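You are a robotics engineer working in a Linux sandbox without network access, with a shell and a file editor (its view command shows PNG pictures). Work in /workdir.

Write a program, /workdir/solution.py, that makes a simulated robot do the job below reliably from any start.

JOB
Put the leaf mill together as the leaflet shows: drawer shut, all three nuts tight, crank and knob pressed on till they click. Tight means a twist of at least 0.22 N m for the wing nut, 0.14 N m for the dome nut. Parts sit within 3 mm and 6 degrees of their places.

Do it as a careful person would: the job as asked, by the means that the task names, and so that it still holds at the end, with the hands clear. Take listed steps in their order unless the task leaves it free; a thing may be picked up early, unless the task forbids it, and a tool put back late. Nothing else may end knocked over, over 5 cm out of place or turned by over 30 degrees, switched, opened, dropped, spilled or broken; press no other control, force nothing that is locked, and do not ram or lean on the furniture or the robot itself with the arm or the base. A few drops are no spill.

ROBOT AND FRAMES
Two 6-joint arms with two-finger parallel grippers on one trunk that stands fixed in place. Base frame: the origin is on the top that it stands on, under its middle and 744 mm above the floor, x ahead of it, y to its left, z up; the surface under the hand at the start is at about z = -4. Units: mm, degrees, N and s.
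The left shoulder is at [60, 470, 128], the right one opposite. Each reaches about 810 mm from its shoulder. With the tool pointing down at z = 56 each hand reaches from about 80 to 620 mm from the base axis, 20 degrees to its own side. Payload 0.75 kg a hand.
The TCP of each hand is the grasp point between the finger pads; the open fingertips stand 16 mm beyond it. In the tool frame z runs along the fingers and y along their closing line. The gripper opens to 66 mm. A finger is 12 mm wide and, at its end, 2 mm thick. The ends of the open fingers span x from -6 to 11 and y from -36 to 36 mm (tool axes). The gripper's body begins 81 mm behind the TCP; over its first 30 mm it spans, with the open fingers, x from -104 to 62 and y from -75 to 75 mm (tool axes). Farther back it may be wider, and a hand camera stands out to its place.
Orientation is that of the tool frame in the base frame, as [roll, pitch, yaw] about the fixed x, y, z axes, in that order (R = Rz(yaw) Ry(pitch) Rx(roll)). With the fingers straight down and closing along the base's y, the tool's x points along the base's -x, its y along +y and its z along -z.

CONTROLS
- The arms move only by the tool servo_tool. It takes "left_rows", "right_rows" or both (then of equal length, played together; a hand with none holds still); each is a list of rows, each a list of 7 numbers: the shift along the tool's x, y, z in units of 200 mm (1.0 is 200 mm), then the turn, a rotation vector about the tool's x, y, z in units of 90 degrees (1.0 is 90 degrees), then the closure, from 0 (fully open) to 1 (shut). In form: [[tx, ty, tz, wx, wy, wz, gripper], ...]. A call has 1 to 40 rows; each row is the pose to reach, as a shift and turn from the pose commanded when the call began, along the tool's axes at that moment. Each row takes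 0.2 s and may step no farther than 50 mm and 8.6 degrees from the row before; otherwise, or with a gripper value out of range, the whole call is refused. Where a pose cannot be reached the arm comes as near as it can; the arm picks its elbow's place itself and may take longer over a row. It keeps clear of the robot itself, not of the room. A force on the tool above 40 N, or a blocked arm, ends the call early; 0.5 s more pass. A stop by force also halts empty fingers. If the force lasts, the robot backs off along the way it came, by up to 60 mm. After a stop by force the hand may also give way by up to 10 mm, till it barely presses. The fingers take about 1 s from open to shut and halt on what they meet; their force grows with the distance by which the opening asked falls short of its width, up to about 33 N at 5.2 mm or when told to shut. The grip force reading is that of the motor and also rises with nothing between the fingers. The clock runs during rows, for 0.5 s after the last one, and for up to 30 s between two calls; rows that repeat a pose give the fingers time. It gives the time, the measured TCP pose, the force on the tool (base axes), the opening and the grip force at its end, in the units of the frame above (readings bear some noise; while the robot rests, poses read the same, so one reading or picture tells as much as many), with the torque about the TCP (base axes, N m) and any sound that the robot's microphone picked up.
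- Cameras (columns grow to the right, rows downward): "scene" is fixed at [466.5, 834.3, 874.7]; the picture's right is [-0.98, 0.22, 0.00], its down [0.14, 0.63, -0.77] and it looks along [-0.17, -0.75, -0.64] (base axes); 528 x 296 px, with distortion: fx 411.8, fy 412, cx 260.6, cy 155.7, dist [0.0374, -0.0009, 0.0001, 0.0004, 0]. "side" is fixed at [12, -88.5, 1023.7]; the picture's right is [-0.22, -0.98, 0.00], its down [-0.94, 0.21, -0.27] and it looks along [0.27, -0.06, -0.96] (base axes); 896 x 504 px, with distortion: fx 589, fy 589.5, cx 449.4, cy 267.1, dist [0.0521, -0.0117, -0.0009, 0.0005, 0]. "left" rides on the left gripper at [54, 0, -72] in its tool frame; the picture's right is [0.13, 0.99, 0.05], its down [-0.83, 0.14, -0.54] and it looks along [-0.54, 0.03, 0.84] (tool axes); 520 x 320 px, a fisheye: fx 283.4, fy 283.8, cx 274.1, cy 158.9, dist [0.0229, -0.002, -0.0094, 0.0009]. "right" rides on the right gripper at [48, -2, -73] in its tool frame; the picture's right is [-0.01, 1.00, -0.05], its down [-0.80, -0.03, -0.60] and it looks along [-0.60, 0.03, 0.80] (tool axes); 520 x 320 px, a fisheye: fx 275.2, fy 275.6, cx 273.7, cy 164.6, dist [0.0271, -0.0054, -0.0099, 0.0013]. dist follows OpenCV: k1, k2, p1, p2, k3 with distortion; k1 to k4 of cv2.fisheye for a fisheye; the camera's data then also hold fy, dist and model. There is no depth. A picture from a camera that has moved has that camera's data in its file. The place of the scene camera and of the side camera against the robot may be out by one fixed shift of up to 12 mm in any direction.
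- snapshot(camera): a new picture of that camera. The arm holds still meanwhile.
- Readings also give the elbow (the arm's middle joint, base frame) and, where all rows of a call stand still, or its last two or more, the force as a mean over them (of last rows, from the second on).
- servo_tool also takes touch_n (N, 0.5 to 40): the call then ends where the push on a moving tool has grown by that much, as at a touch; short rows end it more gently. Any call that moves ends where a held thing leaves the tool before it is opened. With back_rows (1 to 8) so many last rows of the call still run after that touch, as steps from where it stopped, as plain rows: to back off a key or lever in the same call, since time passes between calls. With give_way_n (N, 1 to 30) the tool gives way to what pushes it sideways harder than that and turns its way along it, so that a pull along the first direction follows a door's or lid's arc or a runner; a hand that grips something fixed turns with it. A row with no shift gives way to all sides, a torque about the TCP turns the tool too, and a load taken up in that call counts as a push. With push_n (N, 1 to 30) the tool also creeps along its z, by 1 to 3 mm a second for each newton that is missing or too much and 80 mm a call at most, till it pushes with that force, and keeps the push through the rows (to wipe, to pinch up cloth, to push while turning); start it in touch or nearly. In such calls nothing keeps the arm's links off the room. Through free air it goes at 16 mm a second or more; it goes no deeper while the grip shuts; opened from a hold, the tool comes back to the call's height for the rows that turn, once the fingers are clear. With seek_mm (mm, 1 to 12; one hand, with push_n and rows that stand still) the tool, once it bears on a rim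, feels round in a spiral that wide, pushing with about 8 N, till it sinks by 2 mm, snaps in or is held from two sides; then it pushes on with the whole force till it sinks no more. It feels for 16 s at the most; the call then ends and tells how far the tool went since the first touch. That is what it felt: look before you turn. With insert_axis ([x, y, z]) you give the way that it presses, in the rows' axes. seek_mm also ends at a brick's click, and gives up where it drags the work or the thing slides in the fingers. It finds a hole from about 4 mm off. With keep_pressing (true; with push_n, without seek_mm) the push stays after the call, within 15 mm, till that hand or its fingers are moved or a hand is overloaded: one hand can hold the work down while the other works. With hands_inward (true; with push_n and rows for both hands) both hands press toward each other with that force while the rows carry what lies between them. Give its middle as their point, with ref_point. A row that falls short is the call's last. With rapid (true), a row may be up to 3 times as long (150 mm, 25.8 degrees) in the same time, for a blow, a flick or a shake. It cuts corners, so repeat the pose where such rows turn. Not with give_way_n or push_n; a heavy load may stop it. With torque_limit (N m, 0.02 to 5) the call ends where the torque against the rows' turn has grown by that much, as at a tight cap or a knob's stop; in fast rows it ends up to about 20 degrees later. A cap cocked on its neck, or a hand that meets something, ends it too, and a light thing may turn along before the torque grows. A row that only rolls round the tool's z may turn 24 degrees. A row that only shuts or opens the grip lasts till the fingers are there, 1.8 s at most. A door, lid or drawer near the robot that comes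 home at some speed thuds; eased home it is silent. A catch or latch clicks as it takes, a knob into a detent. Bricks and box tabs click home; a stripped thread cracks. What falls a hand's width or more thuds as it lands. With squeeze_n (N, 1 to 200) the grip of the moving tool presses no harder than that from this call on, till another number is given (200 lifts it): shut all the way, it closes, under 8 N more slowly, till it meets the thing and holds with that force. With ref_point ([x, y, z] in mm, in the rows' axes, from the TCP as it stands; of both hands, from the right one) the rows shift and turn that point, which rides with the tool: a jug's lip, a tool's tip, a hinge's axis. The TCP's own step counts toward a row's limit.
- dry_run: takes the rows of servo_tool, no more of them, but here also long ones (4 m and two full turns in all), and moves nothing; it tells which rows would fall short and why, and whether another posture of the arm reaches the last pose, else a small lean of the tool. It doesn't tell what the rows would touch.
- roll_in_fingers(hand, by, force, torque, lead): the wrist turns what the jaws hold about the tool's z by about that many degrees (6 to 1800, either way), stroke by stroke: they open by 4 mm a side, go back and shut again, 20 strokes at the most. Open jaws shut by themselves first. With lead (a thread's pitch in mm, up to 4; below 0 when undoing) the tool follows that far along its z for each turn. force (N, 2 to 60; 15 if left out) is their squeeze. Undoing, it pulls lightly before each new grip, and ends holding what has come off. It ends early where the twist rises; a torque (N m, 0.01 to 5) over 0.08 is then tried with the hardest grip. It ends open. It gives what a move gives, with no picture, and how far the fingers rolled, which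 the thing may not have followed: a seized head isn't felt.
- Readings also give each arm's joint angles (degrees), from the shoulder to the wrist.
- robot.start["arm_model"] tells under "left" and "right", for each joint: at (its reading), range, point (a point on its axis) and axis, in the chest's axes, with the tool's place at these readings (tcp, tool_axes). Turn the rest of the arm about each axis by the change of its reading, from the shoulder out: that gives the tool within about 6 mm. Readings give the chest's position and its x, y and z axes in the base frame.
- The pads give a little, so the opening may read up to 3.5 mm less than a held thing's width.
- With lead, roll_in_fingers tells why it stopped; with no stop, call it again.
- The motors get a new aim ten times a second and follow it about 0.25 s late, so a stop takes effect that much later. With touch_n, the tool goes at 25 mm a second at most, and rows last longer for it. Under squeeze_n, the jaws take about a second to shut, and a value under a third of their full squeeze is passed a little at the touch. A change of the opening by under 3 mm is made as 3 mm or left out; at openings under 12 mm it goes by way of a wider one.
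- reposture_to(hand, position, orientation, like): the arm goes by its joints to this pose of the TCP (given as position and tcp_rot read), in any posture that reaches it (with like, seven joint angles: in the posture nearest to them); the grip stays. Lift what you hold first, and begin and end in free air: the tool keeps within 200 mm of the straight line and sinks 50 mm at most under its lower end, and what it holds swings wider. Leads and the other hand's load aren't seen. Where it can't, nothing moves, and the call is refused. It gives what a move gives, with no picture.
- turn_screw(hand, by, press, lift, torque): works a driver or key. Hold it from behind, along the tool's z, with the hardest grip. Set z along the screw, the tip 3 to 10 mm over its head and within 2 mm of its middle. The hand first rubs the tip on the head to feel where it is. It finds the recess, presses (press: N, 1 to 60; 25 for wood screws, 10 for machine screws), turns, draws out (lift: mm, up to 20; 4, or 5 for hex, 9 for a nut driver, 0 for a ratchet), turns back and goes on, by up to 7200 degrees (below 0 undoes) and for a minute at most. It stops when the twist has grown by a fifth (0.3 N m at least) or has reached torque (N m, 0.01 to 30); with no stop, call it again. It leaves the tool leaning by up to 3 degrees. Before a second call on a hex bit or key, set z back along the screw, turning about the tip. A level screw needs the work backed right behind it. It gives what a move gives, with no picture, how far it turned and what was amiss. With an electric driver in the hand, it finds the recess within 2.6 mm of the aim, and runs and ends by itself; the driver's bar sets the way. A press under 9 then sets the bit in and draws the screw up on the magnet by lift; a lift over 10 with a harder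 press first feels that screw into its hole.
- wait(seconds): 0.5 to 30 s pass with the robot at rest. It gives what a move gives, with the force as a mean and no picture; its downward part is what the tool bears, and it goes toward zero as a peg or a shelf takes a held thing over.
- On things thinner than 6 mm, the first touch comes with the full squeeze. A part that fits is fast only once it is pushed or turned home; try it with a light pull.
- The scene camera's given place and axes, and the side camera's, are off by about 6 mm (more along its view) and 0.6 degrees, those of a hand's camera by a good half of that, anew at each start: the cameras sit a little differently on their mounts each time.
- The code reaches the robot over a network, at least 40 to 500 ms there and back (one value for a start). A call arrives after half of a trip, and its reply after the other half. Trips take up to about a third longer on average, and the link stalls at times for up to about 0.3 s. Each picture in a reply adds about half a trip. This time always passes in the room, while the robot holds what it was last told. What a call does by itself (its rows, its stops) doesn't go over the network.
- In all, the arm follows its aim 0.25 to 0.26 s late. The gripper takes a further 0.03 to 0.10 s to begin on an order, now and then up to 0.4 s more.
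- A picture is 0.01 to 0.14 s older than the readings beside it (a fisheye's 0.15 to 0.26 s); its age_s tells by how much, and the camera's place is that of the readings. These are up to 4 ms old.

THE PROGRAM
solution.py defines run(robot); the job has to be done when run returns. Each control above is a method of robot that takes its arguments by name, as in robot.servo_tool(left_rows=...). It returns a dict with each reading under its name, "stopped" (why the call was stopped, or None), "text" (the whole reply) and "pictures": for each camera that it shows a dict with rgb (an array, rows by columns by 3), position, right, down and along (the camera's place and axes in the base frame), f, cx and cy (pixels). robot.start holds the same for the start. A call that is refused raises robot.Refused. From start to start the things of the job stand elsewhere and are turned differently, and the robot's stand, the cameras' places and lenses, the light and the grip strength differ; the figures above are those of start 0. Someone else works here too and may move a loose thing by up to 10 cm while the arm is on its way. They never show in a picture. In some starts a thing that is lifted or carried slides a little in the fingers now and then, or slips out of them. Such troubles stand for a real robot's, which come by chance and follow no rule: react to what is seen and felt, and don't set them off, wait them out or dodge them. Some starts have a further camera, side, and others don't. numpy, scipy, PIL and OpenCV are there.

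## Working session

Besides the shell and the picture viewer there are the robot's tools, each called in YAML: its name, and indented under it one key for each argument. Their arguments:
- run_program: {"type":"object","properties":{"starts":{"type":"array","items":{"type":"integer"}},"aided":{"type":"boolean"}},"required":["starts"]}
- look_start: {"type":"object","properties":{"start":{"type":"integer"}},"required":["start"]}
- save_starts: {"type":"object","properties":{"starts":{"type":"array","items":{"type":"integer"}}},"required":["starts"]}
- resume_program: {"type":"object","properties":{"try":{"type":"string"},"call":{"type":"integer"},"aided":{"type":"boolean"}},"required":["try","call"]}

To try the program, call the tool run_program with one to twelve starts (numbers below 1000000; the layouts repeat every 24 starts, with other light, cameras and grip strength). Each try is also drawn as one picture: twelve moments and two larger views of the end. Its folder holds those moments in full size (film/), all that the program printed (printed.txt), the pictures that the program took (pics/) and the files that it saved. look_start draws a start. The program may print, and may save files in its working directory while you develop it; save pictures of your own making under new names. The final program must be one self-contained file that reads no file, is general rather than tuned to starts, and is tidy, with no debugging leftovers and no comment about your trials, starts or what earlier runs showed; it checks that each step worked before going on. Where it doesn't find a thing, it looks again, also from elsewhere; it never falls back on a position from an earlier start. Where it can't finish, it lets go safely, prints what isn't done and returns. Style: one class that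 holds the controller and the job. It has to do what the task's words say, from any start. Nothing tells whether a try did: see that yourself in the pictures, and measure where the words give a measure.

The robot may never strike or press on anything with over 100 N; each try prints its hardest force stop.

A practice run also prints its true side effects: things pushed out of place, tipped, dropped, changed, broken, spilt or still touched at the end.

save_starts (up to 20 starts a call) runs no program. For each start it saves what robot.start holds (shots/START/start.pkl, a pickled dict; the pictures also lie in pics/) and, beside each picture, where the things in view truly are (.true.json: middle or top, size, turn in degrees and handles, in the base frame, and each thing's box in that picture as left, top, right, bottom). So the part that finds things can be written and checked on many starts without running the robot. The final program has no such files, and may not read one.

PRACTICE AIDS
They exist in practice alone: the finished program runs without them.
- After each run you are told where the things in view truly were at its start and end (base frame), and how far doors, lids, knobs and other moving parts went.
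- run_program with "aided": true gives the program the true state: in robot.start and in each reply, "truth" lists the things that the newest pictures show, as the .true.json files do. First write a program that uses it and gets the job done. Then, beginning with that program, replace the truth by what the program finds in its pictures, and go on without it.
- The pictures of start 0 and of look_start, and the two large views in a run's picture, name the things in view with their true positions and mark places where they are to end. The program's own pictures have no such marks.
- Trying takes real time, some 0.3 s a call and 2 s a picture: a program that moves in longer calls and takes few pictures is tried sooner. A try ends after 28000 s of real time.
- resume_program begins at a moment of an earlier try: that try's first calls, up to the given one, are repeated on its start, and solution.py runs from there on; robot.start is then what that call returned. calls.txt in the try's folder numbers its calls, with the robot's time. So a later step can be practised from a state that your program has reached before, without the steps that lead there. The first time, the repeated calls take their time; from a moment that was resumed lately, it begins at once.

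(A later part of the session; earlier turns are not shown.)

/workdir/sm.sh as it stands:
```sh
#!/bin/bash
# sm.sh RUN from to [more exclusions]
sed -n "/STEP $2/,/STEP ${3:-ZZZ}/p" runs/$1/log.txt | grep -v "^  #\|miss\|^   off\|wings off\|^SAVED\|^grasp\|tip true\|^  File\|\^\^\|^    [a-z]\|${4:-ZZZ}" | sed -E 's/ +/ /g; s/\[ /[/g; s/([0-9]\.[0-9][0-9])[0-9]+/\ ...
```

```bash
cd /workdir; sed -n 1,400p src/z3_job.py
```

```text
    # ------------------------------------------------------------ taking and putting down

    @staticmethod
    def cramping(arm, tools):
        """By how many mm the hand comes nearer to the robot's own body than is surely allowed."""
        points = hand_points(66)[260:] @ np.swapaxes(tools[..., :2, :3], -1, -2) + tools[..., None, :2, 3]
        return np.maximum(0, np.maximum(130 - length(points - shoulder(arm.name)[:2]), 80 - length(points)).max(-1))

    def stance(self, arm, thing, grasp, frame, period, clearance, rise):
        """The best of the like turns of a thing's frame for a grasp: its merit, and that frame."""
        frames = frame @ upright((0, 0, 0), np.arange(0, 360, period or 15))
        tools, points = frames @ hand_on(grasp, thing.scale), hand_points(min(66, grasp.width * thing.scale + 2 * grasp.gap))
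        low, high = np.split(joints_for(arm, np.vstack([tools, shifted(tools, EZ * rise)])), 2)
        reach, heights = np.minimum(leeway(low), leeway(high)), tools[:, 2, :3] @ points.T + tools[:, 2, 3:] - self.table
        usable = np.flatnonzero((reach > 0) & (heights > np.where(points[:, 2] > -20, -0.5, 6)).all(1))
        if len(usable):
            frames, tools = frames[usable], tools[usable]
            room = np.min([clearance(shifted(tools, EZ * height), points, 9.0) for height in (0, 10, 25, 45)], axis=0)
            cramping = self.cramping(arm, tools)
            merit = np.minimum(reach[usable], 12) / 4 - np.abs(low[usable, 5]) / 90 + room - cramping / 3
            for tried in thing.tried:
                merit -= 5 * (length((tools - tried)[:, :3, 3]) < 20) * ((tools * tried)[:, :3, :3].sum((1, 2)) > 2.8)
            for best in [i for i in np.argsort(-merit) if room[i] > 2][:6]:
                if not cramping[best] or self.is_allowed(arm, tools[best]):
                    return merit[best], frames[best]
        return -np.inf, frame

    def choose_grasp(self, arm, thing, goal, step=None, grasps=()):
        """A grasp that suits a thing both where it is and at its goal, with its frames at the two places.
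        Without a step, the goal is another place on the table."""
        clearance, options = self.room(thing), []
        period, rise = (step.period, (step.stops[0] - step.z) * self.scale + 12) if step else (thing.kind.period, 45)
        for grasp in grasps or thing.kind.grasps:
            if step and grasp.spare and not thing.on_mill:
                continue
            merit, start = self.stance(arm, thing, grasp, thing.pose, thing.kind.period, clearance, 45)
            if np.isfinite(merit):
                more, end = self.stance(arm, thing, grasp, goal, period, clearance, rise)
                if step and step.name == "drawer":
                    more = min(more, self.stance(arm, thing, grasp, goal @ pose(EX * 48), period, clearance, rise)[0])
                options.append((merit + more - abs(grasp.lean) / 10 - 3 * grasp.spare, grasp, start, end))
        merit, *choice = max(options, key=lambda option: option[0], default=[-np.inf])
        print("grasp", thing.name, arm.name, round(merit, 1), choice and (choice[0].lean, choice[0].width)) #D
        return choice if np.isfinite(merit) else None

    def grip(self, arm, thing, grasp):
        """Looks at a thing from close by and closes the fingers on it."""
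        hand, width = hand_on(grasp, thing.scale), grasp.width * thing.scale
        arm.closure = max(0.0, 1 - (width + 2 * grasp.gap) / 66)
        above = (thing.form.skin - grasp.point) @ thing.pose[2, :3] * thing.scale
        self.travel(arm, shifted(thing.pose @ hand, EZ * (above.max() + 25)))
        if not thing.on_mill and not self.refit(thing, [self.look(arm)]) and not self.refit(
                thing, self.look_at(arm, thing.pose[:3, 3], 2, 140 + thing.form.radius)):
            raise Lost(thing)
        thing.tried.append(thing.pose @ hand)
        self.settle(arm, shifted(thing.pose @ hand, EZ * (above.max() + 5)), 1.2)
        self.settle(arm, shifted(thing.pose @ hand, EZ * 0.3), 0.8)
        self.open_to(arm, 0)
        print("width", thing.name, arm.opening, round(width, 1)) #D
        if abs(arm.opening - width + 0.8) > 2.5:
            raise Trouble(f"the {thing.name} isn't between the fingers")
        thing.tried.pop()
        arm.load, arm.grip, arm.held_width = thing, inverse(arm.tool) @ thing.pose, arm.opening
        arm.grip[1, 3], arm.rest = inverse(hand)[1, 3], resting(thing, thing.pose[:3, :3])

    def take(self, arm, thing, grasp):
        self.make_way_for(arm)
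        self.grip(arm, thing, grasp)
        self.glide(arm, shifted(arm.tool, EZ * (40 if thing.name == "spindle" else 20)), 6)
        self.check_load(arm)
        self.check_grip(arm)

    def check_load(self, arm):
        if arm.opening < min(2.5, arm.held_width / 2):
            thing, arm.load = arm.load, None
            thing.pose = arm.tool @ arm.grip
            raise Lost(thing)

    def release(self, arm, gap=5.0, rise=30.0):
        """Lets go and lifts the hand off."""
        if arm.load:
            arm.load.pose, arm.load = arm.tool @ arm.grip, None
        self.open_to(arm, arm.opening + 2 * gap + 1)
        self.glide(arm, shifted(arm.tool, EZ * rise), 8)

    def set_down(self, arm, frame):
        tool = frame @ inverse(arm.grip)
        self.travel(arm, shifted(tool, EZ * 20))
        self.check_load(arm)
        self.glide(arm, shifted(tool, EZ * 4), 6)
        self.glide(arm, shifted(tool, EZ * -2), 2, push=0 * EZ)
        thing = arm.load
        self.release(arm)
        thing.pose = pose((*thing.pose[:2, 3], frame[2, 3]), frame[:3, :3])

    def free_places(self, arm, thing, rest):
        """Poses on the table where a hand may leave a thing, resting like this, for the right hand; the best first."""
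        spots = table_grid((130, -460), (480, 130), 20, self.table).reshape(-1, 3)
        yaws = heading(self.mill.pose[:3, 0]) + np.arange(0, (thing.kind.period or 1) if rest[2, 2] > 0.99 else 360, 45)
        frames = upright(spots[:, None], yaws).reshape(-1, 4, 4) @ rest
        skin = thing.form.skin[::1 + len(thing.form.skin) // 60] * thing.scale
        kept = [self.plate_rest] + [self.drawer_way()] * (not self.named("drawer").on_mill and thing.name != "drawer")
        room, places = self.room(thing, *kept)(frames, skin, 45.0), frames[:, :3, 3]
        merit = room - length(places - thing.pose[:3, 3]) / 50 - np.maximum(0, 200 - length(places)) / 2
        for hand in {arm.name, "right"}:
            merit -= np.maximum(0, np.abs(length((places - shoulder(hand))[:, :2]) - 385) - 135) / 4
        chosen = []
        while len(chosen) < 25 and room[best := merit.argmax()] > 12:
            chosen.append(frames[best])
            merit -= 3 * (length(places - places[best]) < 30) + 99 * (np.arange(len(merit)) == best)
        return chosen

    def move_aside(self, step):
        """Either hand sets a part down at a free place from where the right hand can fit it. A part that
        has fallen over may first have to be laid so that the right hand can stand it up."""
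        thing, stands = step.thing, step.name != "spindle"
        rests = [resting(thing)] * stands
        if thing.pose[2, 2] < 0.99:
            rests += [rest for rest in resting_poses(thing) if abs(rest[2, 2]) < 0.7]
        for rest, arm in product(rests, sorted(self.arms, key=lambda arm: arm is not self.nearer_arm(thing.pose[:3, 3]))):
            grasps = [grasp for grasp in thing.kind.grasps if self.choose_grasp(arm, thing, thing.pose, grasps=[grasp])]
            for frame in self.free_places(arm, thing, rest) if grasps else ():
                if choice := self.choose_grasp(arm, thing, frame, grasps=grasps):
                    grasp, start, thing.pose = choice
                    if stands and rest[2, 2] < 0.99:
                        suits = self.choose_grasp(self.right, thing, upright((*frame[:2, 3], self.table), heading(frame[:3, 1]) - 90))
                    else:
                        suits = self.choose_grasp(self.right, thing, self.goal_of(step), step)
                    frame, thing.pose = thing.pose, start
                    if suits:
                        self.check_place(frame[:3, 3], thing.form.radius + 15, thing)
                        self.take(arm, thing, grasp)
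                        self.set_down(arm, frame)
                        return
        raise Trouble(f"the {thing.name} can't be brought within reach")

    def prepare(self, step):
        """Sees to it that the right hand can take a step's part. Returns the grasp and its frames."""
        for _ in range(4):
            if choice := self.choose_grasp(self.right, step.thing, self.goal_of(step), step):
                return choice
            if step.thing.on_mill:
                break
            self.move_aside(step)
        raise Trouble(f"there is no way to take the {step.name}")

    # ------------------------------------------------------------ fitting parts

    def seat(self, y, z, x=0.0):
        """A pose in the finished mill."""
        return self.mill.pose @ pose(np.array([x, y, z]) * self.scale)

    def in_mill(self, frame):
        """The place of a pose in the mill, at the parts' middle size."""
        return apply(inverse(self.mill.pose), frame[:3, 3]) / self.scale

    def goal_of(self, step):
        if step.name == "drawer":
            return self.seat(0, SILL, FRONT - 84.5)
        if step.name == "knob" and self.named("crank").on_mill:
            return self.named("crank").pose @ pose(np.array([0, step.y, step.z - CRANK_FOOT]) * self.scale)
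        if step.name == "flanged bush" and self.named("bearing bar").on_mill:
            x, y, _ = self.in_mill(self.named("bearing bar").pose)
            return self.seat(y, step.z, x)
        return self.seat(step.y, step.z)

    def way_down(self, step, goal):
        """The poses that a part goes through. Near the spindle's tip, it leans with the spindle."""
        foot, lean = pose(self.seat(0, SPINDLE_FOOT)[:3, 3]), np.degrees(np.cross(EZ, self.named("spindle").pose[:3, 2]))
        heights = np.array([step.stops[0] + 12, step.stops[0] + 3, *step.stops[1:], step.z + step.tight])
        leaning = np.interp(step.stops[0] - heights, (14.5, 19), (1, 0)) * on_spindle(step)
        return [foot @ pose(axes=turn(lean * share)) @ inverse(foot) @ goal @ pose(EZ * (z - step.z) * self.scale)
                for z, share in zip(heights, leaning)]

    def feed(self, frame):
        """Moves the right hand's load straight to a pose, in touch. Returns by how much it falls short."""
        arm = self.right
        goal = frame @ inverse(arm.grip)
        way = unit(goal[:3, 3] - arm.tool[:3, 3])
        self.glide(arm, goal, 4, push=0 * EZ, touch_n=14)
        print('   off', (arm.tool @ arm.grip - frame)[:3, 3].round(1), 'z', self.in_mill(arm.tool @ arm.grip)[2].round(1)) #D
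        self.check_load(arm)
        return (goal - arm.tool)[:3, 3] @ way

    def lead(self, frames, way):
        """Leads the load this way through the poses. Where it catches, it is drawn back and tried
        a little aside. Tells whether it got through."""
        arm, aside = self.right, np.eye(4)
        across, swivel = unit(np.cross(way, EY)), 0.7 * (arm.load.name == "clamp plate")
        for frame in frames:
            # The spindle goes aside with the part; a tilt centres the bore's mouth on the shoulder under its thread.
            tries, tilt = 0, 1.8 * (length(self.in_mill(frame) - EZ * 191) < 6)
            while self.feed(frame @ aside) > (2.2 if frame is not frames[-1] or tries < 2 else 3.2):
                tries += 1
                print("STUCK", arm.load.name, tries) #D
                if tries > 22:
                    return False
                offset = turn(way * 137.5 * tries) @ across * [1, 1 + 2 * abs(way[0]), 1] @ frame[:3, :3]
                aside = pose(offset * 0.55 * (1 + (tries - 1) % 14) ** 0.5,
                             turn(np.cross(EZ, offset) * tilt * (1 + tries % 3) + EZ * swivel * (tries % 3 - 1)))
                back = shifted(frame @ aside, way * ((arm.tool @ arm.grip - frame)[:3, 3] @ way - 2.5))
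                self.feed(back)
                if arm.load.name == "hopper":
                    self.check_grip(arm)
                self.settle(arm, back @ inverse(arm.grip), 0.9)
            aside = pose(aside[:3, 3] * 0.7)
        return True

    def press(self, force, tool=None):
        """The right hand presses with a force where it stands, or towards a pose."""
        arm = self.right
        return not self.follow(arm, joints_for(arm, [arm.tool if tool is None else tool] * 5), push=force)["stopped"]

    def bring(self, step):
        """Takes a step's part, from the table or from where it got stuck, and leads it down as far
        as it goes freely. Returns its goal, or None if it didn't get there."""
        arm, thing = self.right, step.thing
        grasp, thing.pose, goal = self.prepare(step)
        if thing.on_mill:
            self.grip(arm, thing, grasp)
            twist = heading((inverse(goal) @ thing.pose)[:3, 0])
            goal = goal @ upright((0, 0, 0), twist - wrapped(twist, step.period or 1))
        else:
            self.take(arm, thing, grasp)
        hover, entry, *frames, last = self.way_down(step, goal)
        if not thing.on_mill:
            self.travel(arm, hover @ inverse(arm.grip))
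            self.check_load(arm)
            self.check_grip(arm)
            self.settle(arm, entry @ inverse(arm.grip))
            self.clicked = False
        through = self.lead(frames[int(thing.on_mill):step.loose], -EZ)
        if through and step.loose:
            if thing.on_mill:
                self.check_grip(arm)
            self.settle(arm, frames[step.loose - 1] @ inverse(arm.grip))
        below = [frame for frame in frames[step.loose:] if frame[2, 3] < (arm.tool @ arm.grip)[2, 3]]
        through = through and self.lead(below + [last], -EZ)
        if not through and not thing.on_mill and self.in_mill(arm.tool @ arm.grip)[2] > step.stops[0] - 5:
            raise Trouble(f"the {thing.name} doesn't go on")
        thing.on_mill = True
        return goal if through else None

    def is_seated(self, step, margin=2.2):
        """Sees whether a part that is on the mill has come down to its place."""
        thing, goal = step.thing, self.goal_of(step)
        if step.name == "spindle":
            quality = self.find_spindle()
        else:
            tilt, high = 3 if step.name == "hopper" else 1.5, (thing.pose - goal)[2, 3]
            starts, fits = [shifted(thing.pose, EZ * max(0, -high)), upright(goal[:3, 3], heading(thing.pose[:3, 0]))], []
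            for thing.pose in starts[:1 + (high > 9)]:
                fits.append((self.measure(thing, [1, 1, 3, tilt, tilt, 2 * bool(thing.kind.period)]), thing.pose))
            quality, thing.pose = max(fits, key=lambda fitted: fitted[0])
        if quality < 0.15:
            raise Lost(thing)
        high = (thing.pose - goal)[2, 3] - 0.4 * step.tries
        seated = high < margin and arccos(thing.pose[2, 2]) < (3 + 0.5 * step.tries if step.name == "hopper" else 6)
        if seated and high < 2.2 and step.name != "spindle":
            thing.pose = upright((*thing.pose[:2, 3], goal[2, 3]), heading(thing.pose[:3, 0]))
        return seated

    def press_home(self, step, goal):
        """Presses a tight part down with a fingertip on each side of its rim. Returns how high it is left."""
        arm, thing, axes = self.right, step.thing, (goal @ inverse(self.right.grip))[:3, :3]
        top = np.append(thing.pose[:2, 3], goal[2, 3] + thing.form.top * self.scale)
        if step.name == "crank":
            top[2] = self.seat(0, CRANK_TOP)[2, 3]
        end = pose(top, axes) @ pose(EX * np.clip(axes[2, 0] * 20, -5, 5) - PAD)
        self.settle(arm, shifted(end, EZ * 9), 1.5)
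        self.open_to(arm, step.rim * self.scale - 2)
        self.settle(arm, shifted(end, EZ * 7), 0.7)
        self.glide(arm, end, 3, push=0 * EZ)
        for force in (8, 15, 21, 26, 30, 33, 36, 39):
            if self.clicked or arm.force[2] > 32 or not self.press(-EZ * force, end):
                break
            print("   pressed", round(force), arm.force[2], (arm.tool - end)[:3, 3].round(1)) #D
        high = (arm.tool - end)[2, 3]
        self.press(0 * EZ)
        self.glide(arm, shifted(arm.tool, EZ * 6), 4)
        self.open_to(arm, arm.opening + 8)
        return high

    def mount(self, step):
        """Puts a part in its place and presses it home."""
        arm, thing, high = self.right, step.thing, 0.0
        if on_spindle(step) and not thing.on_mill:
            self.find_spindle()
        goal = self.bring(step)
        for force in (5, 10)[:0 if goal is None else 1 + bool(step.tight)]:
            self.press(-EZ * force, goal @ inverse(arm.grip))
            print("   pressed", round(force), (arm.tool @ arm.grip - goal)[:3, 3].round(1)) #D
        self.press(0 * EZ)
        self.release(arm, 4, 3)
        if step.tight and goal is not None and not self.clicked:
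            high = self.press_home(step, goal)
        self.glide(arm, shifted(arm.tool, EZ * (self.seat(0, step.stops[0] + 15) - arm.tool @ arm.grip)[2, 3]), 8)
        unheard = step.name == "crank" and not self.clicked and step.tries < 2
        if not self.is_seated(step, 4 if self.clicked else 2.2) or high > 2 + 0.4 * step.tries or unheard:
            raise Trouble(f"the {thing.name} isn't home")

    def fit_knob(self, step):
        """Sets the knob on its pin and squeezes it home against the crank's underside, which spares the spindle."""
        arm, knob = self.right, step.thing
        self.turn_crank(0, 5)
        if not knob.on_mill or not self.is_seated(step, 8):
            self.bring(step)
            self.release(arm, 4, 35)
            self.find_crank()
            step.tight = 4.5  # let go, it slides down as far as its catch
            knob.pose = shifted(self.goal_of(step), EZ * step.tight)
            if not self.is_seated(step, 8):
                raise Trouble("the knob sticks on its pin")
        if not self.clicked:
            middle = apply(self.named("crank").pose, np.array([0, -CRANK_THROW, 23]) * self.scale)
            level = pose(middle, self.mill.pose[:3, :3] @ hand_axes(90, 90) @ turn(EZ * 90)) @ pose(EZ * 10 - PAD)
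            arm.closure = 0.0
            self.travel(arm, level @ pose(EZ * -50))
            try:
                self.settle(arm, level @ pose(EZ * -30), 1.5)
                self.show(self.look(arm), [knob, self.named("crank")], "pinch", False) #D
                self.settle(arm, level, 1)
                self.show(self.look(arm), [knob, self.named("crank")], "pinch", False) #D
                self.open_to(arm, 0)
                self.show(self.look(arm), [knob, self.named("crank")], "pinch", False); self.tell("crank") #D
                for force in (4, 8, 0):
                    if not self.clicked or not force:
                        self.press(-EZ * force, level)
                squeezed = arm.opening / self.scale
                print("squeezed", squeezed, self.clicked) #D
            finally:
                self.open_to(arm, 66)
                self.glide(arm, level @ pose(EZ * -50))
            if not self.clicked and (step.tries < 2 or abs(squeezed - 44.6) > 1.5):
                raise Trouble("the knob hasn't clicked")
        knob.pose = self.goal_of(step)

    # ------------------------------------------------------------ the drawer

    def drawer_way(self):
        """Points on the stretch of table that the drawer passes over."""
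        return apply(self.mill.pose, table_grid((FRONT - 116, -48), (FRONT, 49), 4, 12).reshape(-1, 3) * self.scale)

    def insert_drawer(self, step):
        """Clears the way and sets the drawer half into its opening."""
        arm, drawer, way = self.right, step.thing, cKDTree(self.drawer_way())
        self.check_place(self.seat(0, 0, FRONT - 58)[:3, 3], 60, drawer)
        for other in self.steps[1:]:
            if way.query(apply(other.thing.pose, other.thing.form.skin * self.scale))[0].min() < 6:
                self.move_aside(other)
        grasp, drawer.pose, mouth = self.prepare(step)
        self.take(arm, drawer, grasp)
        self.travel(arm, shifted(mouth @ inverse(arm.grip), EZ * 20 - EX * 4))
        self.check_load(arm)
        self.check_grip(arm)
        self.settle(arm, shifted(mouth @ inverse(arm.grip), EZ * 5))
        self.feed(mouth)
        if not self.lead([mouth @ pose((depth, 0, 0.7)) for depth in (9, 15, 48)], mouth[:3, 0]):
            self.feed(mouth @ pose((-4, 0, 1)))
            raise Trouble("the drawer doesn't go in")
        drawer.on_mill = True
        self.release(arm, 4, 50)

    def fit_drawer(self, step):
        """Inserts the drawer and pushes it shut with the fingertips."""
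        arm, drawer = self.right, step.thing
        if not drawer.on_mill:
            self.insert_drawer(step)
        start, end = (self.seat(0, SILL + 17, x) @ fingertips(0, 15) for x in (self.in_mill(drawer.pose)[0] - 45, FRONT - 30))
        arm.closure = 0.5
        self.travel(arm, shifted(start, EZ * 40))
        self.settle(arm, start, 1.5)
        self.open_to(arm, 0)
        self.glide(arm, end, 4, push=0 * EZ)
        for force in (8, 16, 25):
            if not self.press(self.mill.pose[:3, 0] * force, end):
                break
            print('  tip', (arm.tool - end)[:3, 3]) #D
        self.press(0 * EZ)
        self.glide(arm, shifted(arm.tool, EZ * 10 - EX * 15))
        self.open_to(arm, 33)
        drawer.pose = self.seat(0, SILL, FRONT)
        self.measure(drawer, [6, 1, 0.3, 0, 0, 1], yaw=0)
        if self.in_mill(drawer.pose)[0] < FRONT - 1.6 - 0.4 * step.tries:
            raise Trouble("the drawer isn't shut")

    # ------------------------------------------------------------ the nuts

    def pivot(self, spot, lean=0 * EZ):
        """A frame for the right hand to turn in: its x points away from the shoulder."""
        return pose(spot, turn(lean) @ turn(EZ * heading(spot - shoulder("right"))))

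    def bearing(self, pivot):
        return heading(-self.right.tool[:3, 0] @ pivot[:3, :3])

    def sweep(self, pivot, end, **options):
        """Turns the right hand, with the fingertips at the pivot, to a bearing. Tells whether it was stopped."""
        start = self.bearing(pivot)
        tools = [pivot @ fingertips(start + (end - start) * share) for share in shares(abs(end - start) / 8, ease=True)]
```

```bash
cd /workdir; sed -n 401,700p src/z3_job.py; cat dev_steps.py
```

```text
        return bool(self.follow(self.right, joints_for(self.right, tools), **options)["stopped"])

    def stroke(self, step, pivot, twist):
        """Turns a nut clockwise for one stroke. The stroke ends where the nut first resists, and the
        next one goes in small steps. Tells whether the twist was reached."""
        arm = self.right
        while self.bearing(pivot) > -100:
            if step.snug:
                self.sweep(pivot, self.bearing(pivot) - 20 * twist, push=0 * EZ)
                print("   twist", round(self.bearing(pivot)), arm.torque[2]) #D
                if arm.torque[2] >= twist:
                    return True
            elif self.sweep(pivot, max(self.bearing(pivot) - 110, -110), push=0 * EZ, torque_limit=twist / 2) or (
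                    arm.torque[2] > 0.14):
                step.snug = True
                return False
        step.snug = arm.torque[2] > 0.12
        return False

    def spanner_lean(self, step):
        """The lean at which the hand turns over a wing nut within reach and clear of the spindle."""
        clearance, points, options = self.room(step.thing), hand_points(self.right.opening), []
        for lean in flat_grid(14, 3.5):
            high, low = (self.pivot(self.seat(step.y, z)[:3, 3], lean) for z in (143, 116))
            reach = leeway(joints_for(self.right, [high @ fingertips(angle) for angle in (-110, 0, 110)])).min()
            tools = np.array([low @ fingertips(angle) for angle in range(-130, 141, 10)])
            options.append((min(reach, 8) / 2 + clearance(tools, points[points[:, 2] < -50], 9).min() - length(lean) / 3, lean))
        print("lean", *max(options, key=lambda option: option[0])) #D
        return max(options, key=lambda option: option[0])[1]

    def fit_wing_nut(self, step):
        """Sets a wing nut on its stud and turns it by its wings, with the open fingers as a spanner."""
        arm, nut = self.right, step.thing
        if not nut.on_mill:
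            self.find_spindle()
            self.bring(step)
            self.release(arm, 2, 20)
        self.open_to(arm, 15.8 * self.scale + 4.7)
        lean, height = self.spanner_lean(step), min(self.in_mill(nut.pose)[2], step.z)
        for count in range(30):
            pivot = self.pivot(self.seat(step.y, height + 9)[:3, 3], lean)
            above, wings = shifted(pivot, EZ * 18), heading(nut.pose[:3, 1] @ pivot[:3, :3])
            if count == 0:
                self.travel(arm, above @ fingertips(wrapped(wings - 50, 180) + 50))
            self.sweep(above, wrapped(wings - 50, 180) + 50)
            view = self.look(arm)
            nut.pose, quality = locate(nut, upright(self.seat(step.y, height)[:3, 3], heading(nut.pose[:3, 0])), [view],
                                       [0.8, 0.8, 0, 0, 0, 25])
            off = wrapped(heading(nut.pose[:3, 1] @ pivot[:3, :3]) - wings, 180)
            print("   wings off", off.round(), round(quality, 2)) #D
            if count % 5 == 0: self.show(view, nut, "wings") #D
            if abs(off) > 20:
                self.sweep(above, wrapped(wings + off - 50, 180) + 50)
            self.settle(arm, pivot @ fingertips(self.bearing(pivot)), 1.5)
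            tight = self.stroke(step, pivot, WING_NUT_TWIST)
            height = max(PLATE_TOP, height - 0.62)
            nut.pose = upright(self.seat(step.y, height)[:3, 3], heading(-arm.tool[:3, 0]) + 135)
            self.sweep(pivot, self.bearing(pivot) + 20, push=0 * EZ)
            self.glide(arm, above @ fingertips(self.bearing(pivot)))
            if tight:
                self.measure(nut, [0.8, 0.8, 3, 0, 0, 20])
                if self.in_mill(nut.pose)[2] < PLATE_TOP + 2 + 0.4 * step.tries:
                    return
                break
        raise Trouble("a wing nut isn't tight")

    def find_crank(self):
        """Sees where the crank points and how the spindle stands."""
        crank = self.named("crank")
        yaw = heading(crank.pose[:3, 0])
        for spread in (10, 45):
            self.set_crank(upright(self.seat(0, CRANK_FOOT)[:3, 3], yaw))
            if self.measure(crank, [0.05, 0.05, 0.1, 1.2, 1.2, spread], about=self.seat(0, SPINDLE_FOOT)) > 0.25:
                break
        self.set_crank(crank.pose)

    def set_crank(self, frame):
        """Notes the pose of the crank and of what is fast to it."""
        for step in self.steps:
            if step.name in ("spindle", "crank", "dome nut", "knob") and step.thing.on_mill:
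                step.thing.pose = frame @ pose(np.array([0, step.y, step.z - CRANK_FOOT]) * self.scale)

    def turn_crank(self, yaw, within):
        """Takes the crank by its hub, or by the dome nut, and turns it to a yaw in the mill, till both
        its ends lie within so many mm of the mill's middle plane."""
        arm, crank = self.right, self.named("crank")
        for count in range(6):
            self.find_crank()
            angle = wrapped(yaw - heading((inverse(self.mill.pose) @ crank.pose)[:3, 0]))
            aside = max(abs(self.in_mill(crank.pose @ pose(EY * y))[0]) for y in (0, -CRANK_THROW))
            if abs(angle) < 20 and aside < within + 0.3 * count:
                return
            across = self.bearing_of(crank.pose[:3, 1])
            first, by = min(((first, by) for first in wrapped(across + np.array([0, 180]))
                             for by in (angle, angle - 360 * np.sign(angle))), key=lambda way: max(abs(way[0]), abs(sum(way))))
            pivot = self.straddle_top(first)
            self.open_to(arm, 0)
            last = np.clip(self.bearing(pivot) + by, -160, 160)
            self.sweep(pivot, last, push=0 * EZ)
            self.release(arm, 5, 30)
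            self.set_crank(upright(self.seat(0, CRANK_FOOT)[:3, 3], heading(crank.pose[:3, 0]) + last - first))
        raise Trouble("the crank doesn't turn as it should")

    def bearing_of(self, way):
        """The right hand's bearing over the spindle when its camera looks this way."""
        return heading(way @ self.pivot(self.mill.pose[:3, 3])[:3, :3])

    def straddle_top(self, bearing):
        """Sets the right hand on the mill's axis, open round the dome nut or the crank's hub. Returns the pivot."""
        arm, lean = self.right, length(self.in_mill(self.named("crank").pose)[:2])
        tip, width = (CRANK_TOP + 4.5, 25.8) if self.named("dome nut").on_mill else (CRANK_FOOT + 2.5, 20.8)
        pivot = self.pivot(self.seat(0, tip)[:3, 3])
        arm.closure = max(0.0, 1 - (width * self.scale + 10 + 2 * lean) / 66)
        self.travel(arm, shifted(pivot, EZ * 40) @ fingertips(bearing))
        self.settle(arm, pivot @ fingertips(bearing))
        return pivot

    def hold_crank(self):
        """Turns the crank towards the left hand, which then keeps it from turning along with the dome nut."""
        arm, crank = self.left, self.named("crank")
        fork = pose(np.array([0, 10 - CRANK_THROW, 4]) * self.scale) @ fingertips(90, 70)
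        self.turn_crank(180, 5)
        if not self.named("dome nut").on_mill:
            self.find_spindle()
        self.make_way_for(arm)
        arm.closure = 0.25
        self.travel(arm, shifted(crank.pose @ fork, EZ * 45))
        view = self.look(arm)
        seen, quality = locate(crank, crank.pose, [view], [2.5, 2.5, 2, 0, 0, 1])
        print("left sees", quality, (seen - crank.pose)[:3, 3], arm.joints) #D
        self.settle(arm, seen @ fork, 1.5)
        self.open_to(arm, 19.2 * self.scale + 3)
        self.show(view, crank, "fork", False); self.show(self.look(arm), crank, "fork", False) #D

    def fit_dome_nut(self, step):
        arm, nut = self.right, step.thing
        if not nut.on_mill:
            self.prepare(step)
        self.make_way_for(arm)
        self.hold_crank()
        self.left.busy = True
        if not nut.on_mill:
            self.bring(step)
        spindle, height = self.named("spindle").pose, min(self.in_mill(nut.pose)[2], step.z + step.tight + 0.7)
        for _ in range(25):
            pivot = self.pivot(apply(spindle, EZ * (height + 3.5 - SPINDLE_FOOT) * self.scale))
            if not arm.load:
                arm.closure = 1 - (25.8 * self.scale + 11) / 66
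                if length((arm.tool - pivot)[:2, 3]) > 12:
                    self.travel(arm, shifted(pivot, EZ * 25) @ fingertips(130))
                self.sweep(shifted(pivot, EZ * 4), 130)
                self.settle(arm, pivot @ fingertips(130), 0.9)
                self.open_to(arm, 0)
                if abs(arm.opening - 25.3 * self.scale) > 2.5:
                    raise Lost(nut)
            start, arm.load = self.bearing(pivot), None
            tight = self.stroke(step, shifted(pivot, -EZ), DOME_NUT_TWIST)
            height = max(step.z, height - (start - self.bearing(pivot)) / 290)
            nut.pose = self.seat(0, height)
            self.open_to(arm, 25.8 * self.scale + 11)
            self.show(self.look(arm), nut, "dome", False); self.tell("dome nut", "crank", "bearing bar") #D
            if tight:
                break
        self.glide(arm, shifted(arm.tool, EZ * 30))
        self.let_crank_go()
        if not (self.is_seated(step) and tight):
            raise Trouble("the dome nut isn't tight")

    def let_crank_go(self):
        self.make_way_for(self.left)
        self.left.busy = False
        self.release(self.left, 12, 45)
        self.park(self.left)

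    # ------------------------------------------------------------ the whole job

    def straighten_bar(self):
        """Turns the bearing bar back where the crank has dragged it round."""
        bar = self.named("bearing bar")
        for count in range(4):
            self.measure(bar, [2, 2, 0.3, 0, 0, 8])
            twist = wrapped(heading((inverse(self.mill.pose) @ bar.pose)[:3, 0]), 180)
            if abs(twist) < 2.5 + 0.5 * count:
                return
            if not (choice := self.choose_grasp(self.right, bar, bar.pose, grasps=BAR_END)):
                break
            grasp, bar.pose, _ = choice
            self.grip(self.right, bar, grasp)
            for share in shares(abs(twist) / 10, ease=False):
                self.feed(bar.pose @ upright((0, 0, 0), -twist * share))
            self.release(self.right, 4, 20)
        raise Trouble("the bearing bar isn't straight")

    def straighten(self):
        """Sets the bearing bar and the crank as the leaflet shows them, and the spindle upright. The crank's weight
        draws the spindle over till the bar meets the hopper, so a finger first nudges them all the other way."""
        arm, crank = self.right, self.named("crank")
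        self.straighten_bar()
        self.turn_crank(0, 2.5)
        for count in range(4):
            bearing = wrapped(self.bearing_of(self.mill.pose[:3, 0]), 180)
            middle = self.straddle_top(bearing) @ fingertips(bearing)
            gap = (arm.opening - 25.8 * self.scale) / 2
            self.glide(arm, shifted(middle, self.mill.pose[:3, 1] * (gap + 7.5 + count / 2)), 1.5, push=0 * EZ)
            self.show(self.look(arm), crank, "nudge", False); print("nudged", self.in_mill(arm.tool @ pose(PAD)) - EY * gap); self.tell("dome nut", "hopper") #D
            self.glide(arm, middle, 1, push=0 * EZ)
            self.glide(arm, shifted(middle, EZ * 40))
            self.turn_crank(0, 1.2)
            self.tell("dome nut", "hopper", "clamp plate") #D
            if self.in_mill(crank.pose)[1] > -1.6 - 0.4 * count:
                return self.straighten_bar()
        raise Trouble("the spindle doesn't stand upright")

    def let_go(self):
        """After trouble: a part that is on the mill stays there, any other is set down."""
        for arm in self.arms:
            if arm.load:
                self.check_load(arm)
            thing = arm.load
            if thing is None or thing.on_mill:
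                if not arm.busy and (thing or arm.closure == 1):
                    self.release(arm, 5, 20)
            elif thing.name == "spindle":
                block = pose(self.in_peg_block()[:3, 3], (arm.tool @ arm.grip)[:3, :3])
                self.travel(arm, shifted(block, EZ * 40) @ inverse(arm.grip))
                self.lead([shifted(block, EZ * height) for height in (32, 23, 15, 0)], -EZ)
                self.release(arm, 5, 70)
            else:
                self.set_down(arm, self.place_for_load(arm))
        if self.left.busy:
            self.let_crank_go()

    def place_for_load(self, arm):
        clearance, points = self.room(arm.load), hand_points(arm.opening + 11)
        for place in self.free_places(arm, arm.load, arm.rest):
            frames = place @ upright((0, 0, 0), np.arange(0, 360 if arm.rest[2, 2] > 0.99 else 1, arm.load.kind.period or 30))
            tools = frames @ inverse(arm.grip)
            merit = np.minimum(leeway(joints_for(arm, tools)), clearance(tools, points)) - self.cramping(arm, tools)
            if merit.max() > 4:
                return frames[merit.argmax()]
        raise Trouble(f"there is no place for the {arm.load.name}")

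    def attempt(self, action, step=None):
        """Does an action, and tries again after trouble."""
        lost = None
        for count in range(9 if step else 3):
            try:
                if count:
                    self.let_go()
                if lost:
                    self.find_again(lost)
                    lost = None
                return action(step) if step else action()
            except (Trouble, self.robot.Refused) as trouble:
                print("TROUBLE", trouble, [(f.name, f.lineno) for f in __import__("traceback").extract_tb(trouble.__traceback__)][1:]) #D
                lost, last = getattr(trouble, "thing", lost), trouble
                if step and step.thing.on_mill:
                    step.tries = min(step.tries + 1, 3)
        raise Trouble(last)

    def assign_parts(self):
        """Of two like parts, the one that lies farther left goes to the left."""
        free = sorted(self.things, key=lambda thing: -thing.pose[1, 3])
        for step in self.steps:
            step.thing = free.pop([thing.name for thing in free].index(step.name))

    def do(self, step):
        actions = {"drawer": self.fit_drawer, "wing nut": self.fit_wing_nut, "dome nut": self.fit_dome_nut, "knob": self.fit_knob}
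        self.attempt(actions.get(step.name, self.mount), step)

    def build(self):
        left = [step.name for step in self.steps] + ["straightening"]
        try:
            self.attempt(self.find_things)
            self.assign_parts()
            for step in self.steps:
                self.do(step)
                left.pop(0)
            self.attempt(self.straighten)
            print("The mill is put together.")
        except Trouble as trouble:
            print(f"Stopped, as {trouble}. Not done: {', '.join(left)}.")
        for action in (self.let_go, lambda: self.park(self.right), lambda: self.park(self.left)):
            with suppress(Trouble, self.robot.Refused):
                action()


def run(robot):
    MillBuilder(robot).build()
import sys; sys.path.insert(0,'/workdir')
from harness import *
DROP=(37,38)
def drop(m,st):
    first=[1];t=st.thing;a=m.right;rng=np.random.default_rng(m.robot.n)
    def act(st):
        g,t.pose,_=m.prepare(st)
        if not first: return
        m.take(a,t,g);first.pop()
        T=shifted(m.place_for_load(a)@inverse(a.grip),EZ*50)@pose(axes=turn(EY*rng.choice([-20,20])))
        m.travel(a,T);m.open_to(a,66);m.robot.wait(seconds=1);a.opening=0;print('DROPPED')
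        try: m.check_load(a)
        finally: a.opening=66;m.look(a);m.tell(t.name)
    try: m.attempt(act,st);print('RESULT',t.pose[:3,3],arccos(t.pose[2,2]));m.look(a)
    except Trouble as e: print('GAVE UP',e)
def run(robot):
    sys.stdout=open('log.txt','w',buffering=1)
    m=Dev(Rob(robot));tag=m.load();fresh(m);t0=time.time()
    names=[];[names.append(s.name+'2'*(s.name in names)) for s in m.steps]
    steps=[('found',lambda:(m.attempt(m.find_things),m.assign_parts()))]
    if startno() in DROP: steps+=[(n,lambda s=s:drop(m,s)) for n,s in sorted(zip(names,m.steps),key=lambda x:x[0] in('ring burr','spindle','hopper')) if n not in('drawer','clamp plate','spacer','wing nut')]
    else: steps+=[(n,lambda s=s:m.do(s)) for n,s in zip(names,m.steps)]+[('end',lambda:(m.attempt(m.straighten),m.park(m.right),m.park(m.left)))]
    try:
        for n,f in steps[[s[0] for s in steps].index(tag)+1 if tag else 0:]:
            print('STEP',n,'cpu',round(time.process_time()),'wall',round(time.time()-t0));f();m.tell(n.strip('2'));m.save(n)
            if time.time()-t0>7000: break
    except Exception: traceback.print_exc(file=sys.stdout)
```

```bash
cd /workdir; cat harness.py; ./sm.sh 041_start26 foot ring | head -60
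```

```text
import os; os.environ['OPENBLAS_NUM_THREADS']='1'
from lib import *
import traceback
class Rob:
    def __init__(s,r): s.r=r;s.start=r.start;s.Refused=r.Refused;s.n=0;s.truth=r.start.get('truth');s.t=r.start.get('time_s',0);s.last=r.start
    def __getattr__(s,k):
        f=getattr(s.r,k)
        def g(**a):
            r=f(**a);s.n+=1
            if r.get('truth'): s.truth=r['truth']
            if 'time_s' in r and k!='snapshot':
                s.t=r['time_s'];s.last=r;h='left' if 'left_rows' in a or a.get('hand')=='left' else 'right'
                ex=[l for l in r['text'].split('\n') if not l.startswith(('left','right','chest','time_s','stops so far'))]
                op={x:y for x,y in a.items() if 'rows' not in x}
                print(f"  #{s.n} {s.t:.0f}s {h[0]}",k if k!='servo_tool' else len(a[h+'_rows']),op or '',r[h+'_position'],r[h+'_tcp_rot'],'F',r[h+'_ft_force'],'Tz',r[h+'_wrist_torque'][2],'o',r[h+'_opening'],r[h+'_gripper_force'],ex or r['stopped'] or '')
            return r
        return g
def slim(v): return SimpleNamespace(**{k:x for k,x in vars(v).items() if k not in('edges','clear')})
def fat(v): v.edges=edge_field(v.rgb);v.clear=clear_of_fingers(v,v.opening);return v
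def startno(): return int(os.getcwd().split('start')[-1].split('_')[0].split('/')[0])
NM={'crank knob':'knob','powder drawer':'drawer','copper hopper':'hopper'}
class Dev(MillBuilder):
    k=0
    def show(s,view,things,tag,crop=True):
        things=things if isinstance(things,list) else [things];s.k+=1
        im=overlay(view,[(t,t.pose) for t in things],k=3,pad=30,crop=crop)
        im=fitsize(im,400,300);cv2.putText(im,f'{s.k} {tag}',(3,14),0,.5,(255,255,0));cv2.imwrite(f'v{s.k:03d}_{tag}.png',im[...,::-1])
        pickle.dump((slim2(view),[(t.name,t.pose,t.scale) for t in things+s.things],s.robot.truth),open(f'v{s.k:03d}_{tag}.pkl','wb'))
    def check_grip(s,arm,*a,**k):
        r=super().check_grip(arm,*a,**k);t=arm.load
        for x in s.robot.truth or []:
            if t and NM.get(x['name'],x['name'])==t.name and length(x['centre']-t.pose[:3,3])<60: print('   tip true tilt',x['tilt'],'est',round(float(arccos(t.pose[2,2])),1),'dz',round(x['foot_top_z'][0]-s.z0-(apply(t.pose,t.form.points*t.scale)[:,2].min()-s.table),1))
        return r
    def likely_poses(s,thing,chart,views,rests):
        if s.steps[0].thing:
            s.k+=1;pickle.dump(([slim2(v) for v in views],[(t.name,t.pose,t.scale,t.on_mill) for t in s.things],[t is thing for t in s.things].index(True),s.table,s.robot.truth),open(f'search{s.k:03d}.pkl','wb'))
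        return super().likely_poses(thing,chart,views,rests)
    def locked(s,f,*a):
        import fcntl,ctypes
        with open('/workdir/tmp/lock','w') as l:
            fcntl.flock(l,fcntl.LOCK_EX);r=f(*a);ctypes.CDLL(None).malloc_trim(0);return r
    def calibrate(s,*a): return s.locked(super().calibrate,*a)
    def chart_things(s,*a): return s.locked(super().chart_things,*a)
    def tell(s,*names):
        for t in s.robot.truth or []:
            if NM.get(t['name'],t['name']) in names: print('TRUE',t['name'],t['centre'],t['yaw'],t['tilt'],t['foot_top_z'],'mill z',(np.array(t['foot_top_z'])-s.z0)/s.scale)
    def save(s,tag):
        s.robot.wait(seconds=.5);__import__('ctypes').CDLL(None).malloc_trim(0)
        d={k:v for k,v in vars(s).items() if k not in('robot','views','forms')}
        for t in s.things: t.form=t.kind=None
        os.makedirs('/workdir/state',exist_ok=True)
        pickle.dump((d,s.robot.n),open(f'/workdir/state/{startno()}_{s.robot.t:.1f}_{tag}.pkl','wb'))
        for t in s.things: t.form,t.kind=s.forms[t.name],KINDS[t.name]
        print('SAVED',tag,'call',s.robot.n,s.robot.t)
    def load(s):
        import glob
        if not s.robot.t: s.z0=np.median([t['foot_top_z'][0] for t in s.robot.truth or [{'foot_top_z':[0]}]]);return None
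        f=min(glob.glob(f'/workdir/state/{startno()}_*'),key=lambda f:(abs(float(f.split('_')[1])-s.robot.t),-os.path.getmtime(f)))
        d,s.robot.n=pickle.load(open(f,'rb'));vars(s).update(d);print('LOADED',f,s.robot.t)
        for t in s.things: t.form,t.kind=s.forms[t.name],KINDS[t.name]
        for t in s.things: vars(t).setdefault('slides',0)
        s.note(s.robot.start);return f.split('_')[2][:-4]
def slim2(v):
    v=slim(v);v.arm=SimpleNamespace(**{k:x for k,x in vars(v.arm).items() if k!='load'});return v
_F={}
def loadv(f):
    if not _F:_F.update(build_forms())
    v,T,tr=pickle.load(open(f,'rb'));v=fat(v);v.tool=tool_poses(v.arm.name,v.joints[None],v.arm.errors)[0]
    return v,[SimpleNamespace(name=n,pose=p,scale=s,form=_F[n],kind=KINDS[n]) for n,p,s in T],tr
def fresh(m):
    for s,n in zip(m.steps,STEPS): vars(s).update({k:v for k,v in vars(n).items() if k not in('thing','tries','snug')})

STEP foot bearing cpu 44 wall 1111
refit foot bearing 0.01 [-3.71 -2.2 -0. ]
refit foot bearing -0.12 [-1.15 0.22 0. ]
TROUBLE the foot bearing isn't where it was [('mount', 1610), ('bring', 1545), ('take', 1389), ('grip', 1375)]
likely foot bearing 0.84[82. -257.] 0.82[82. -257.]
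likely foot bearing 0.78[82. -257.] 0.74[82. -256.]
refit foot bearing 0.77 [0. -0. 0.]
refit foot bearing 0.69 [-0.28 0.06 0. ]
width foot bearing 15.9 16.7
grip foot bearing 0.51 0.65 -0.2 [-0.14 -0.49 0.03] [-0.04 -0.49 -0. ]
refit foot bearing 0.54 [-0.06 -2.31 0. ]
width foot bearing 16.5 16.7
grip foot bearing 0.23 0.36 0 [0.04 -0.35 -0.01] [0. 0.21 -0. ]
refit foot bearing 0.51 [0.07 -0.43 0. ]
width foot bearing 16.5 16.7
grip foot bearing 0.34 0.4 0.2 [0.06 -0.45 0.01] [0.1 -0.52 0. ]
grip foot bearing 0.33 0.42 0.7 [0.57 0.08 -0.02] [0.02 -0.54 0. ] S1 S2  pressed 5 [-0.5 -0. 1.4]  pressed 10 [-0.6 -0.2 1.2]  pressed 8 10.6 [-0.6 -0.1 -0.3]  pressed 15 19.5 [-0.6 -0.1 -0.4]  pressed 21 20.5 [-0.7 -0. -0.4]  pressed 26 25 [-0.7 -0.1 -0.4]  pressed 30 26.4 [-0.7 -0.1 -0.4]  presse
measure foot bearing 0.35 0.37 [0.83 -0.13 58.4 ] 45 tilt 2.7 foot bearing [324, -111, 61] -148 180 [59.26 82.37] foot bearing [324, -111, 61] -148 180 [59.26 82.37]
STEP spindle cpu 51 wall 1567
refit peg block 0.46 [0.32 0.19 0. ]
width spindle 6.4 7.0
grip spindle 0.35 0.45 -0.5 [-0.13 -0.19 0.01] [0.2 0.23 -0. ]
grip spindle 0.36 0.39 1.3 [1.22 -0.45 -0.01] [0.02 -0.07 0. ] S1 S2 S3 S4 S5 S6 S1  pressed 5 [-3.1 -1.8 -4.8]
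spindle 0.18 tip [-1.44 2.12] moved [-3.35 0.52] spindle [317, -118, 73] 140 23 [15.07 151.67] spindle [317, -118, 73] 140 23 [15.07 151.67]
STEP cone burr cpu 53 wall 1741
spindle 0.11 tip [1.95 -0.29] moved [3.38 -2.4 ] spindle [317, -118, 73] 140 23 [15.07 151.67]
refit cone burr 0.5 [0.25 -0.28 0. ]
width cone burr 17.4 18.5
grip cone burr 0.37 0.38 0.2 [0.08 -0.42 0.07] [0.07 -0.34 -0. ]
grip cone burr 0.36 0.36 0 [0.05 0.01 0. ] [-0.05 0.01 0. ] S1 S2 S3 S4 S5 S6 S7 S8 S9 S10 S11 S12 S13 S14 S15 S16 S17 S18 S19 S20 S21 S22  pressed 5 [-0.2 0.9 3.1]
measure cone burr 0.14 0.32 [0.76 0.92 55.93] 45.1 tilt 0.9 cone burr [339, -94, 83] -169 10 [76.34 109.49] cone burr [339, -94, 83] -169 10 [76.34 109.49]
STEP ring burr cpu 55 wall 2280
```

```bash
cd /workdir; ./sm.sh 041_start32 foot ZZZ | head -50
```

```text
STEP foot bearing cpu 42 wall 934
refit foot bearing 0.82 [-0.5 -0.33 -0. ]
width foot bearing 0 15.9
TROUBLE the foot bearing isn't between the fingers [('mount', 1610), ('bring', 1545), ('take', 1389), ('grip', 1382)]
refit foot bearing 0.8 [0.03 0.25 0. ]
width foot bearing 0 15.9
TROUBLE the foot bearing isn't between the fingers [('mount', 1610), ('bring', 1545), ('take', 1389), ('grip', 1382)]
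refit foot bearing 0.68 [0.16 -0.33 0. ]
width foot bearing 0 15.9
TROUBLE the foot bearing isn't between the fingers [('mount', 1610), ('bring', 1545), ('take', 1389), ('grip', 1382)]
refit foot bearing 0.77 [0.27 -0.27 0. ]
width foot bearing 0 15.9
TROUBLE the foot bearing isn't between the fingers [('mount', 1610), ('bring', 1545), ('take', 1389), ('grip', 1382)]
refit foot bearing 0.81 [0.16 -1.32 -0. ]
width foot bearing 0 15.9
TROUBLE the foot bearing isn't between the fingers [('mount', 1610), ('bring', 1545), ('take', 1389), ('grip', 1382)]
refit foot bearing 0.25 [8.79 3.29 -0. ]
refit foot bearing 0.13 [8.61 4.03 -0. ]
TROUBLE the foot bearing isn't where it was [('mount', 1610), ('bring', 1545), ('take', 1389), ('grip', 1375)]
likely foot bearing 0.76[124. -208.] 0.71[124. -208.]
likely foot bearing 0.78[124. -208.] 0.76[124. -208.]
refit foot bearing 0.76 [0. -0.01 0. ]
refit foot bearing 0.77 [-0.34 0.87 0. ]
width foot bearing 15.1 15.9
grip foot bearing 0.52 0.61 -0.1 [-0.03 -0.21 0. ] [0. -0.32 -0. ]
refit foot bearing 0.52 [1.3 -1.46 0. ]
width foot bearing 15.7 15.9
grip foot bearing 0.34 0.41 -0.3 [-0.33 -0.49 -0.05] [-0.02 -0.45 -0. ]
refit foot bearing 0.56 [-0.15 -0.23 0. ]
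width foot bearing 15.7 15.9
grip foot bearing 0.33 0.42 0 [0.15 -0.44 -0.02] [-0. 0.44 0. ]
grip foot bearing 0.24 0.37 0.2 [0.11 -0.18 -0.01] [0.02 -0.2 0. ]  pressed 5 [-0.4 0.5 0.1]  pressed 10 [-0.4 0.6 0. ]  pressed 8 9.8 [0.4 0.2 0.2]  pressed 15 16.9 [0.5 0.2 0.1]  pressed 21 23.7 [0.4 0.3 0.1]  pressed 26 30.1 [0.5 0.2 0. ]  pressed 30 30.1 [0.4 0.2 0.1]  pressed 33 34.4 [0.4 0.1 0
measure foot bearing 0.42 0.43 [0.1 -0.07 58.48] 45 tilt 2.7 foot bearing [327, -106, 59] 98 180 [59.12 83.41] foot bearing [327, -106, 59] 98 180 [59.12 83.41]
STEP spindle cpu 52 wall 1596
refit peg block 0.55 [0.22 0.73 0. ]
width spindle 6.1 6.6
grip spindle 0.58 0.6 0.2 [0.45 -0.31 -0. ] [0.16 0.15 -0. ]
grip spindle 0.53 0.53 -0.1 [-0.19 -0.26 -0.01] [0.14 -0.06 -0. ] S1 S2 S3 S4 S1  pressed 5 [-2.2 -1.5 -4.7]
spindle 0.11 tip [-20.5 -6.96] moved [-22.07 -8.18] spindle [315, -105, 68] 141 29 [14.78 146.75]
TROUBLE the spindle isn't where it was [('mount', 1620), ('is_seated', 1577)]
spindle 0.14 tip [-25.56 4.5 ] moved [-5.05 11.45] spindle [315, -105, 68] 141 29 [14.78 146.75]
likely spindle 0.09[558. -83.] 0.08[540. -104.]
likely spindle -0.18[461. 19.] -0.19[479. -0.]
refit spindle 0.02 [-0.04 0.04 0. ]
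likely spindle 0.09[509. 27.] -0.10[532. 81.]
refit spindle 0.14 [1.47 -0.22 -0. ]
likely spindle 0.23[335. -208.] 0.07[362. -214.]
likely spindle 0.13[338. -209.] -0.08[326. -333.]
refit spindle 0.3 [-0.42 0.41 -0. ]
```

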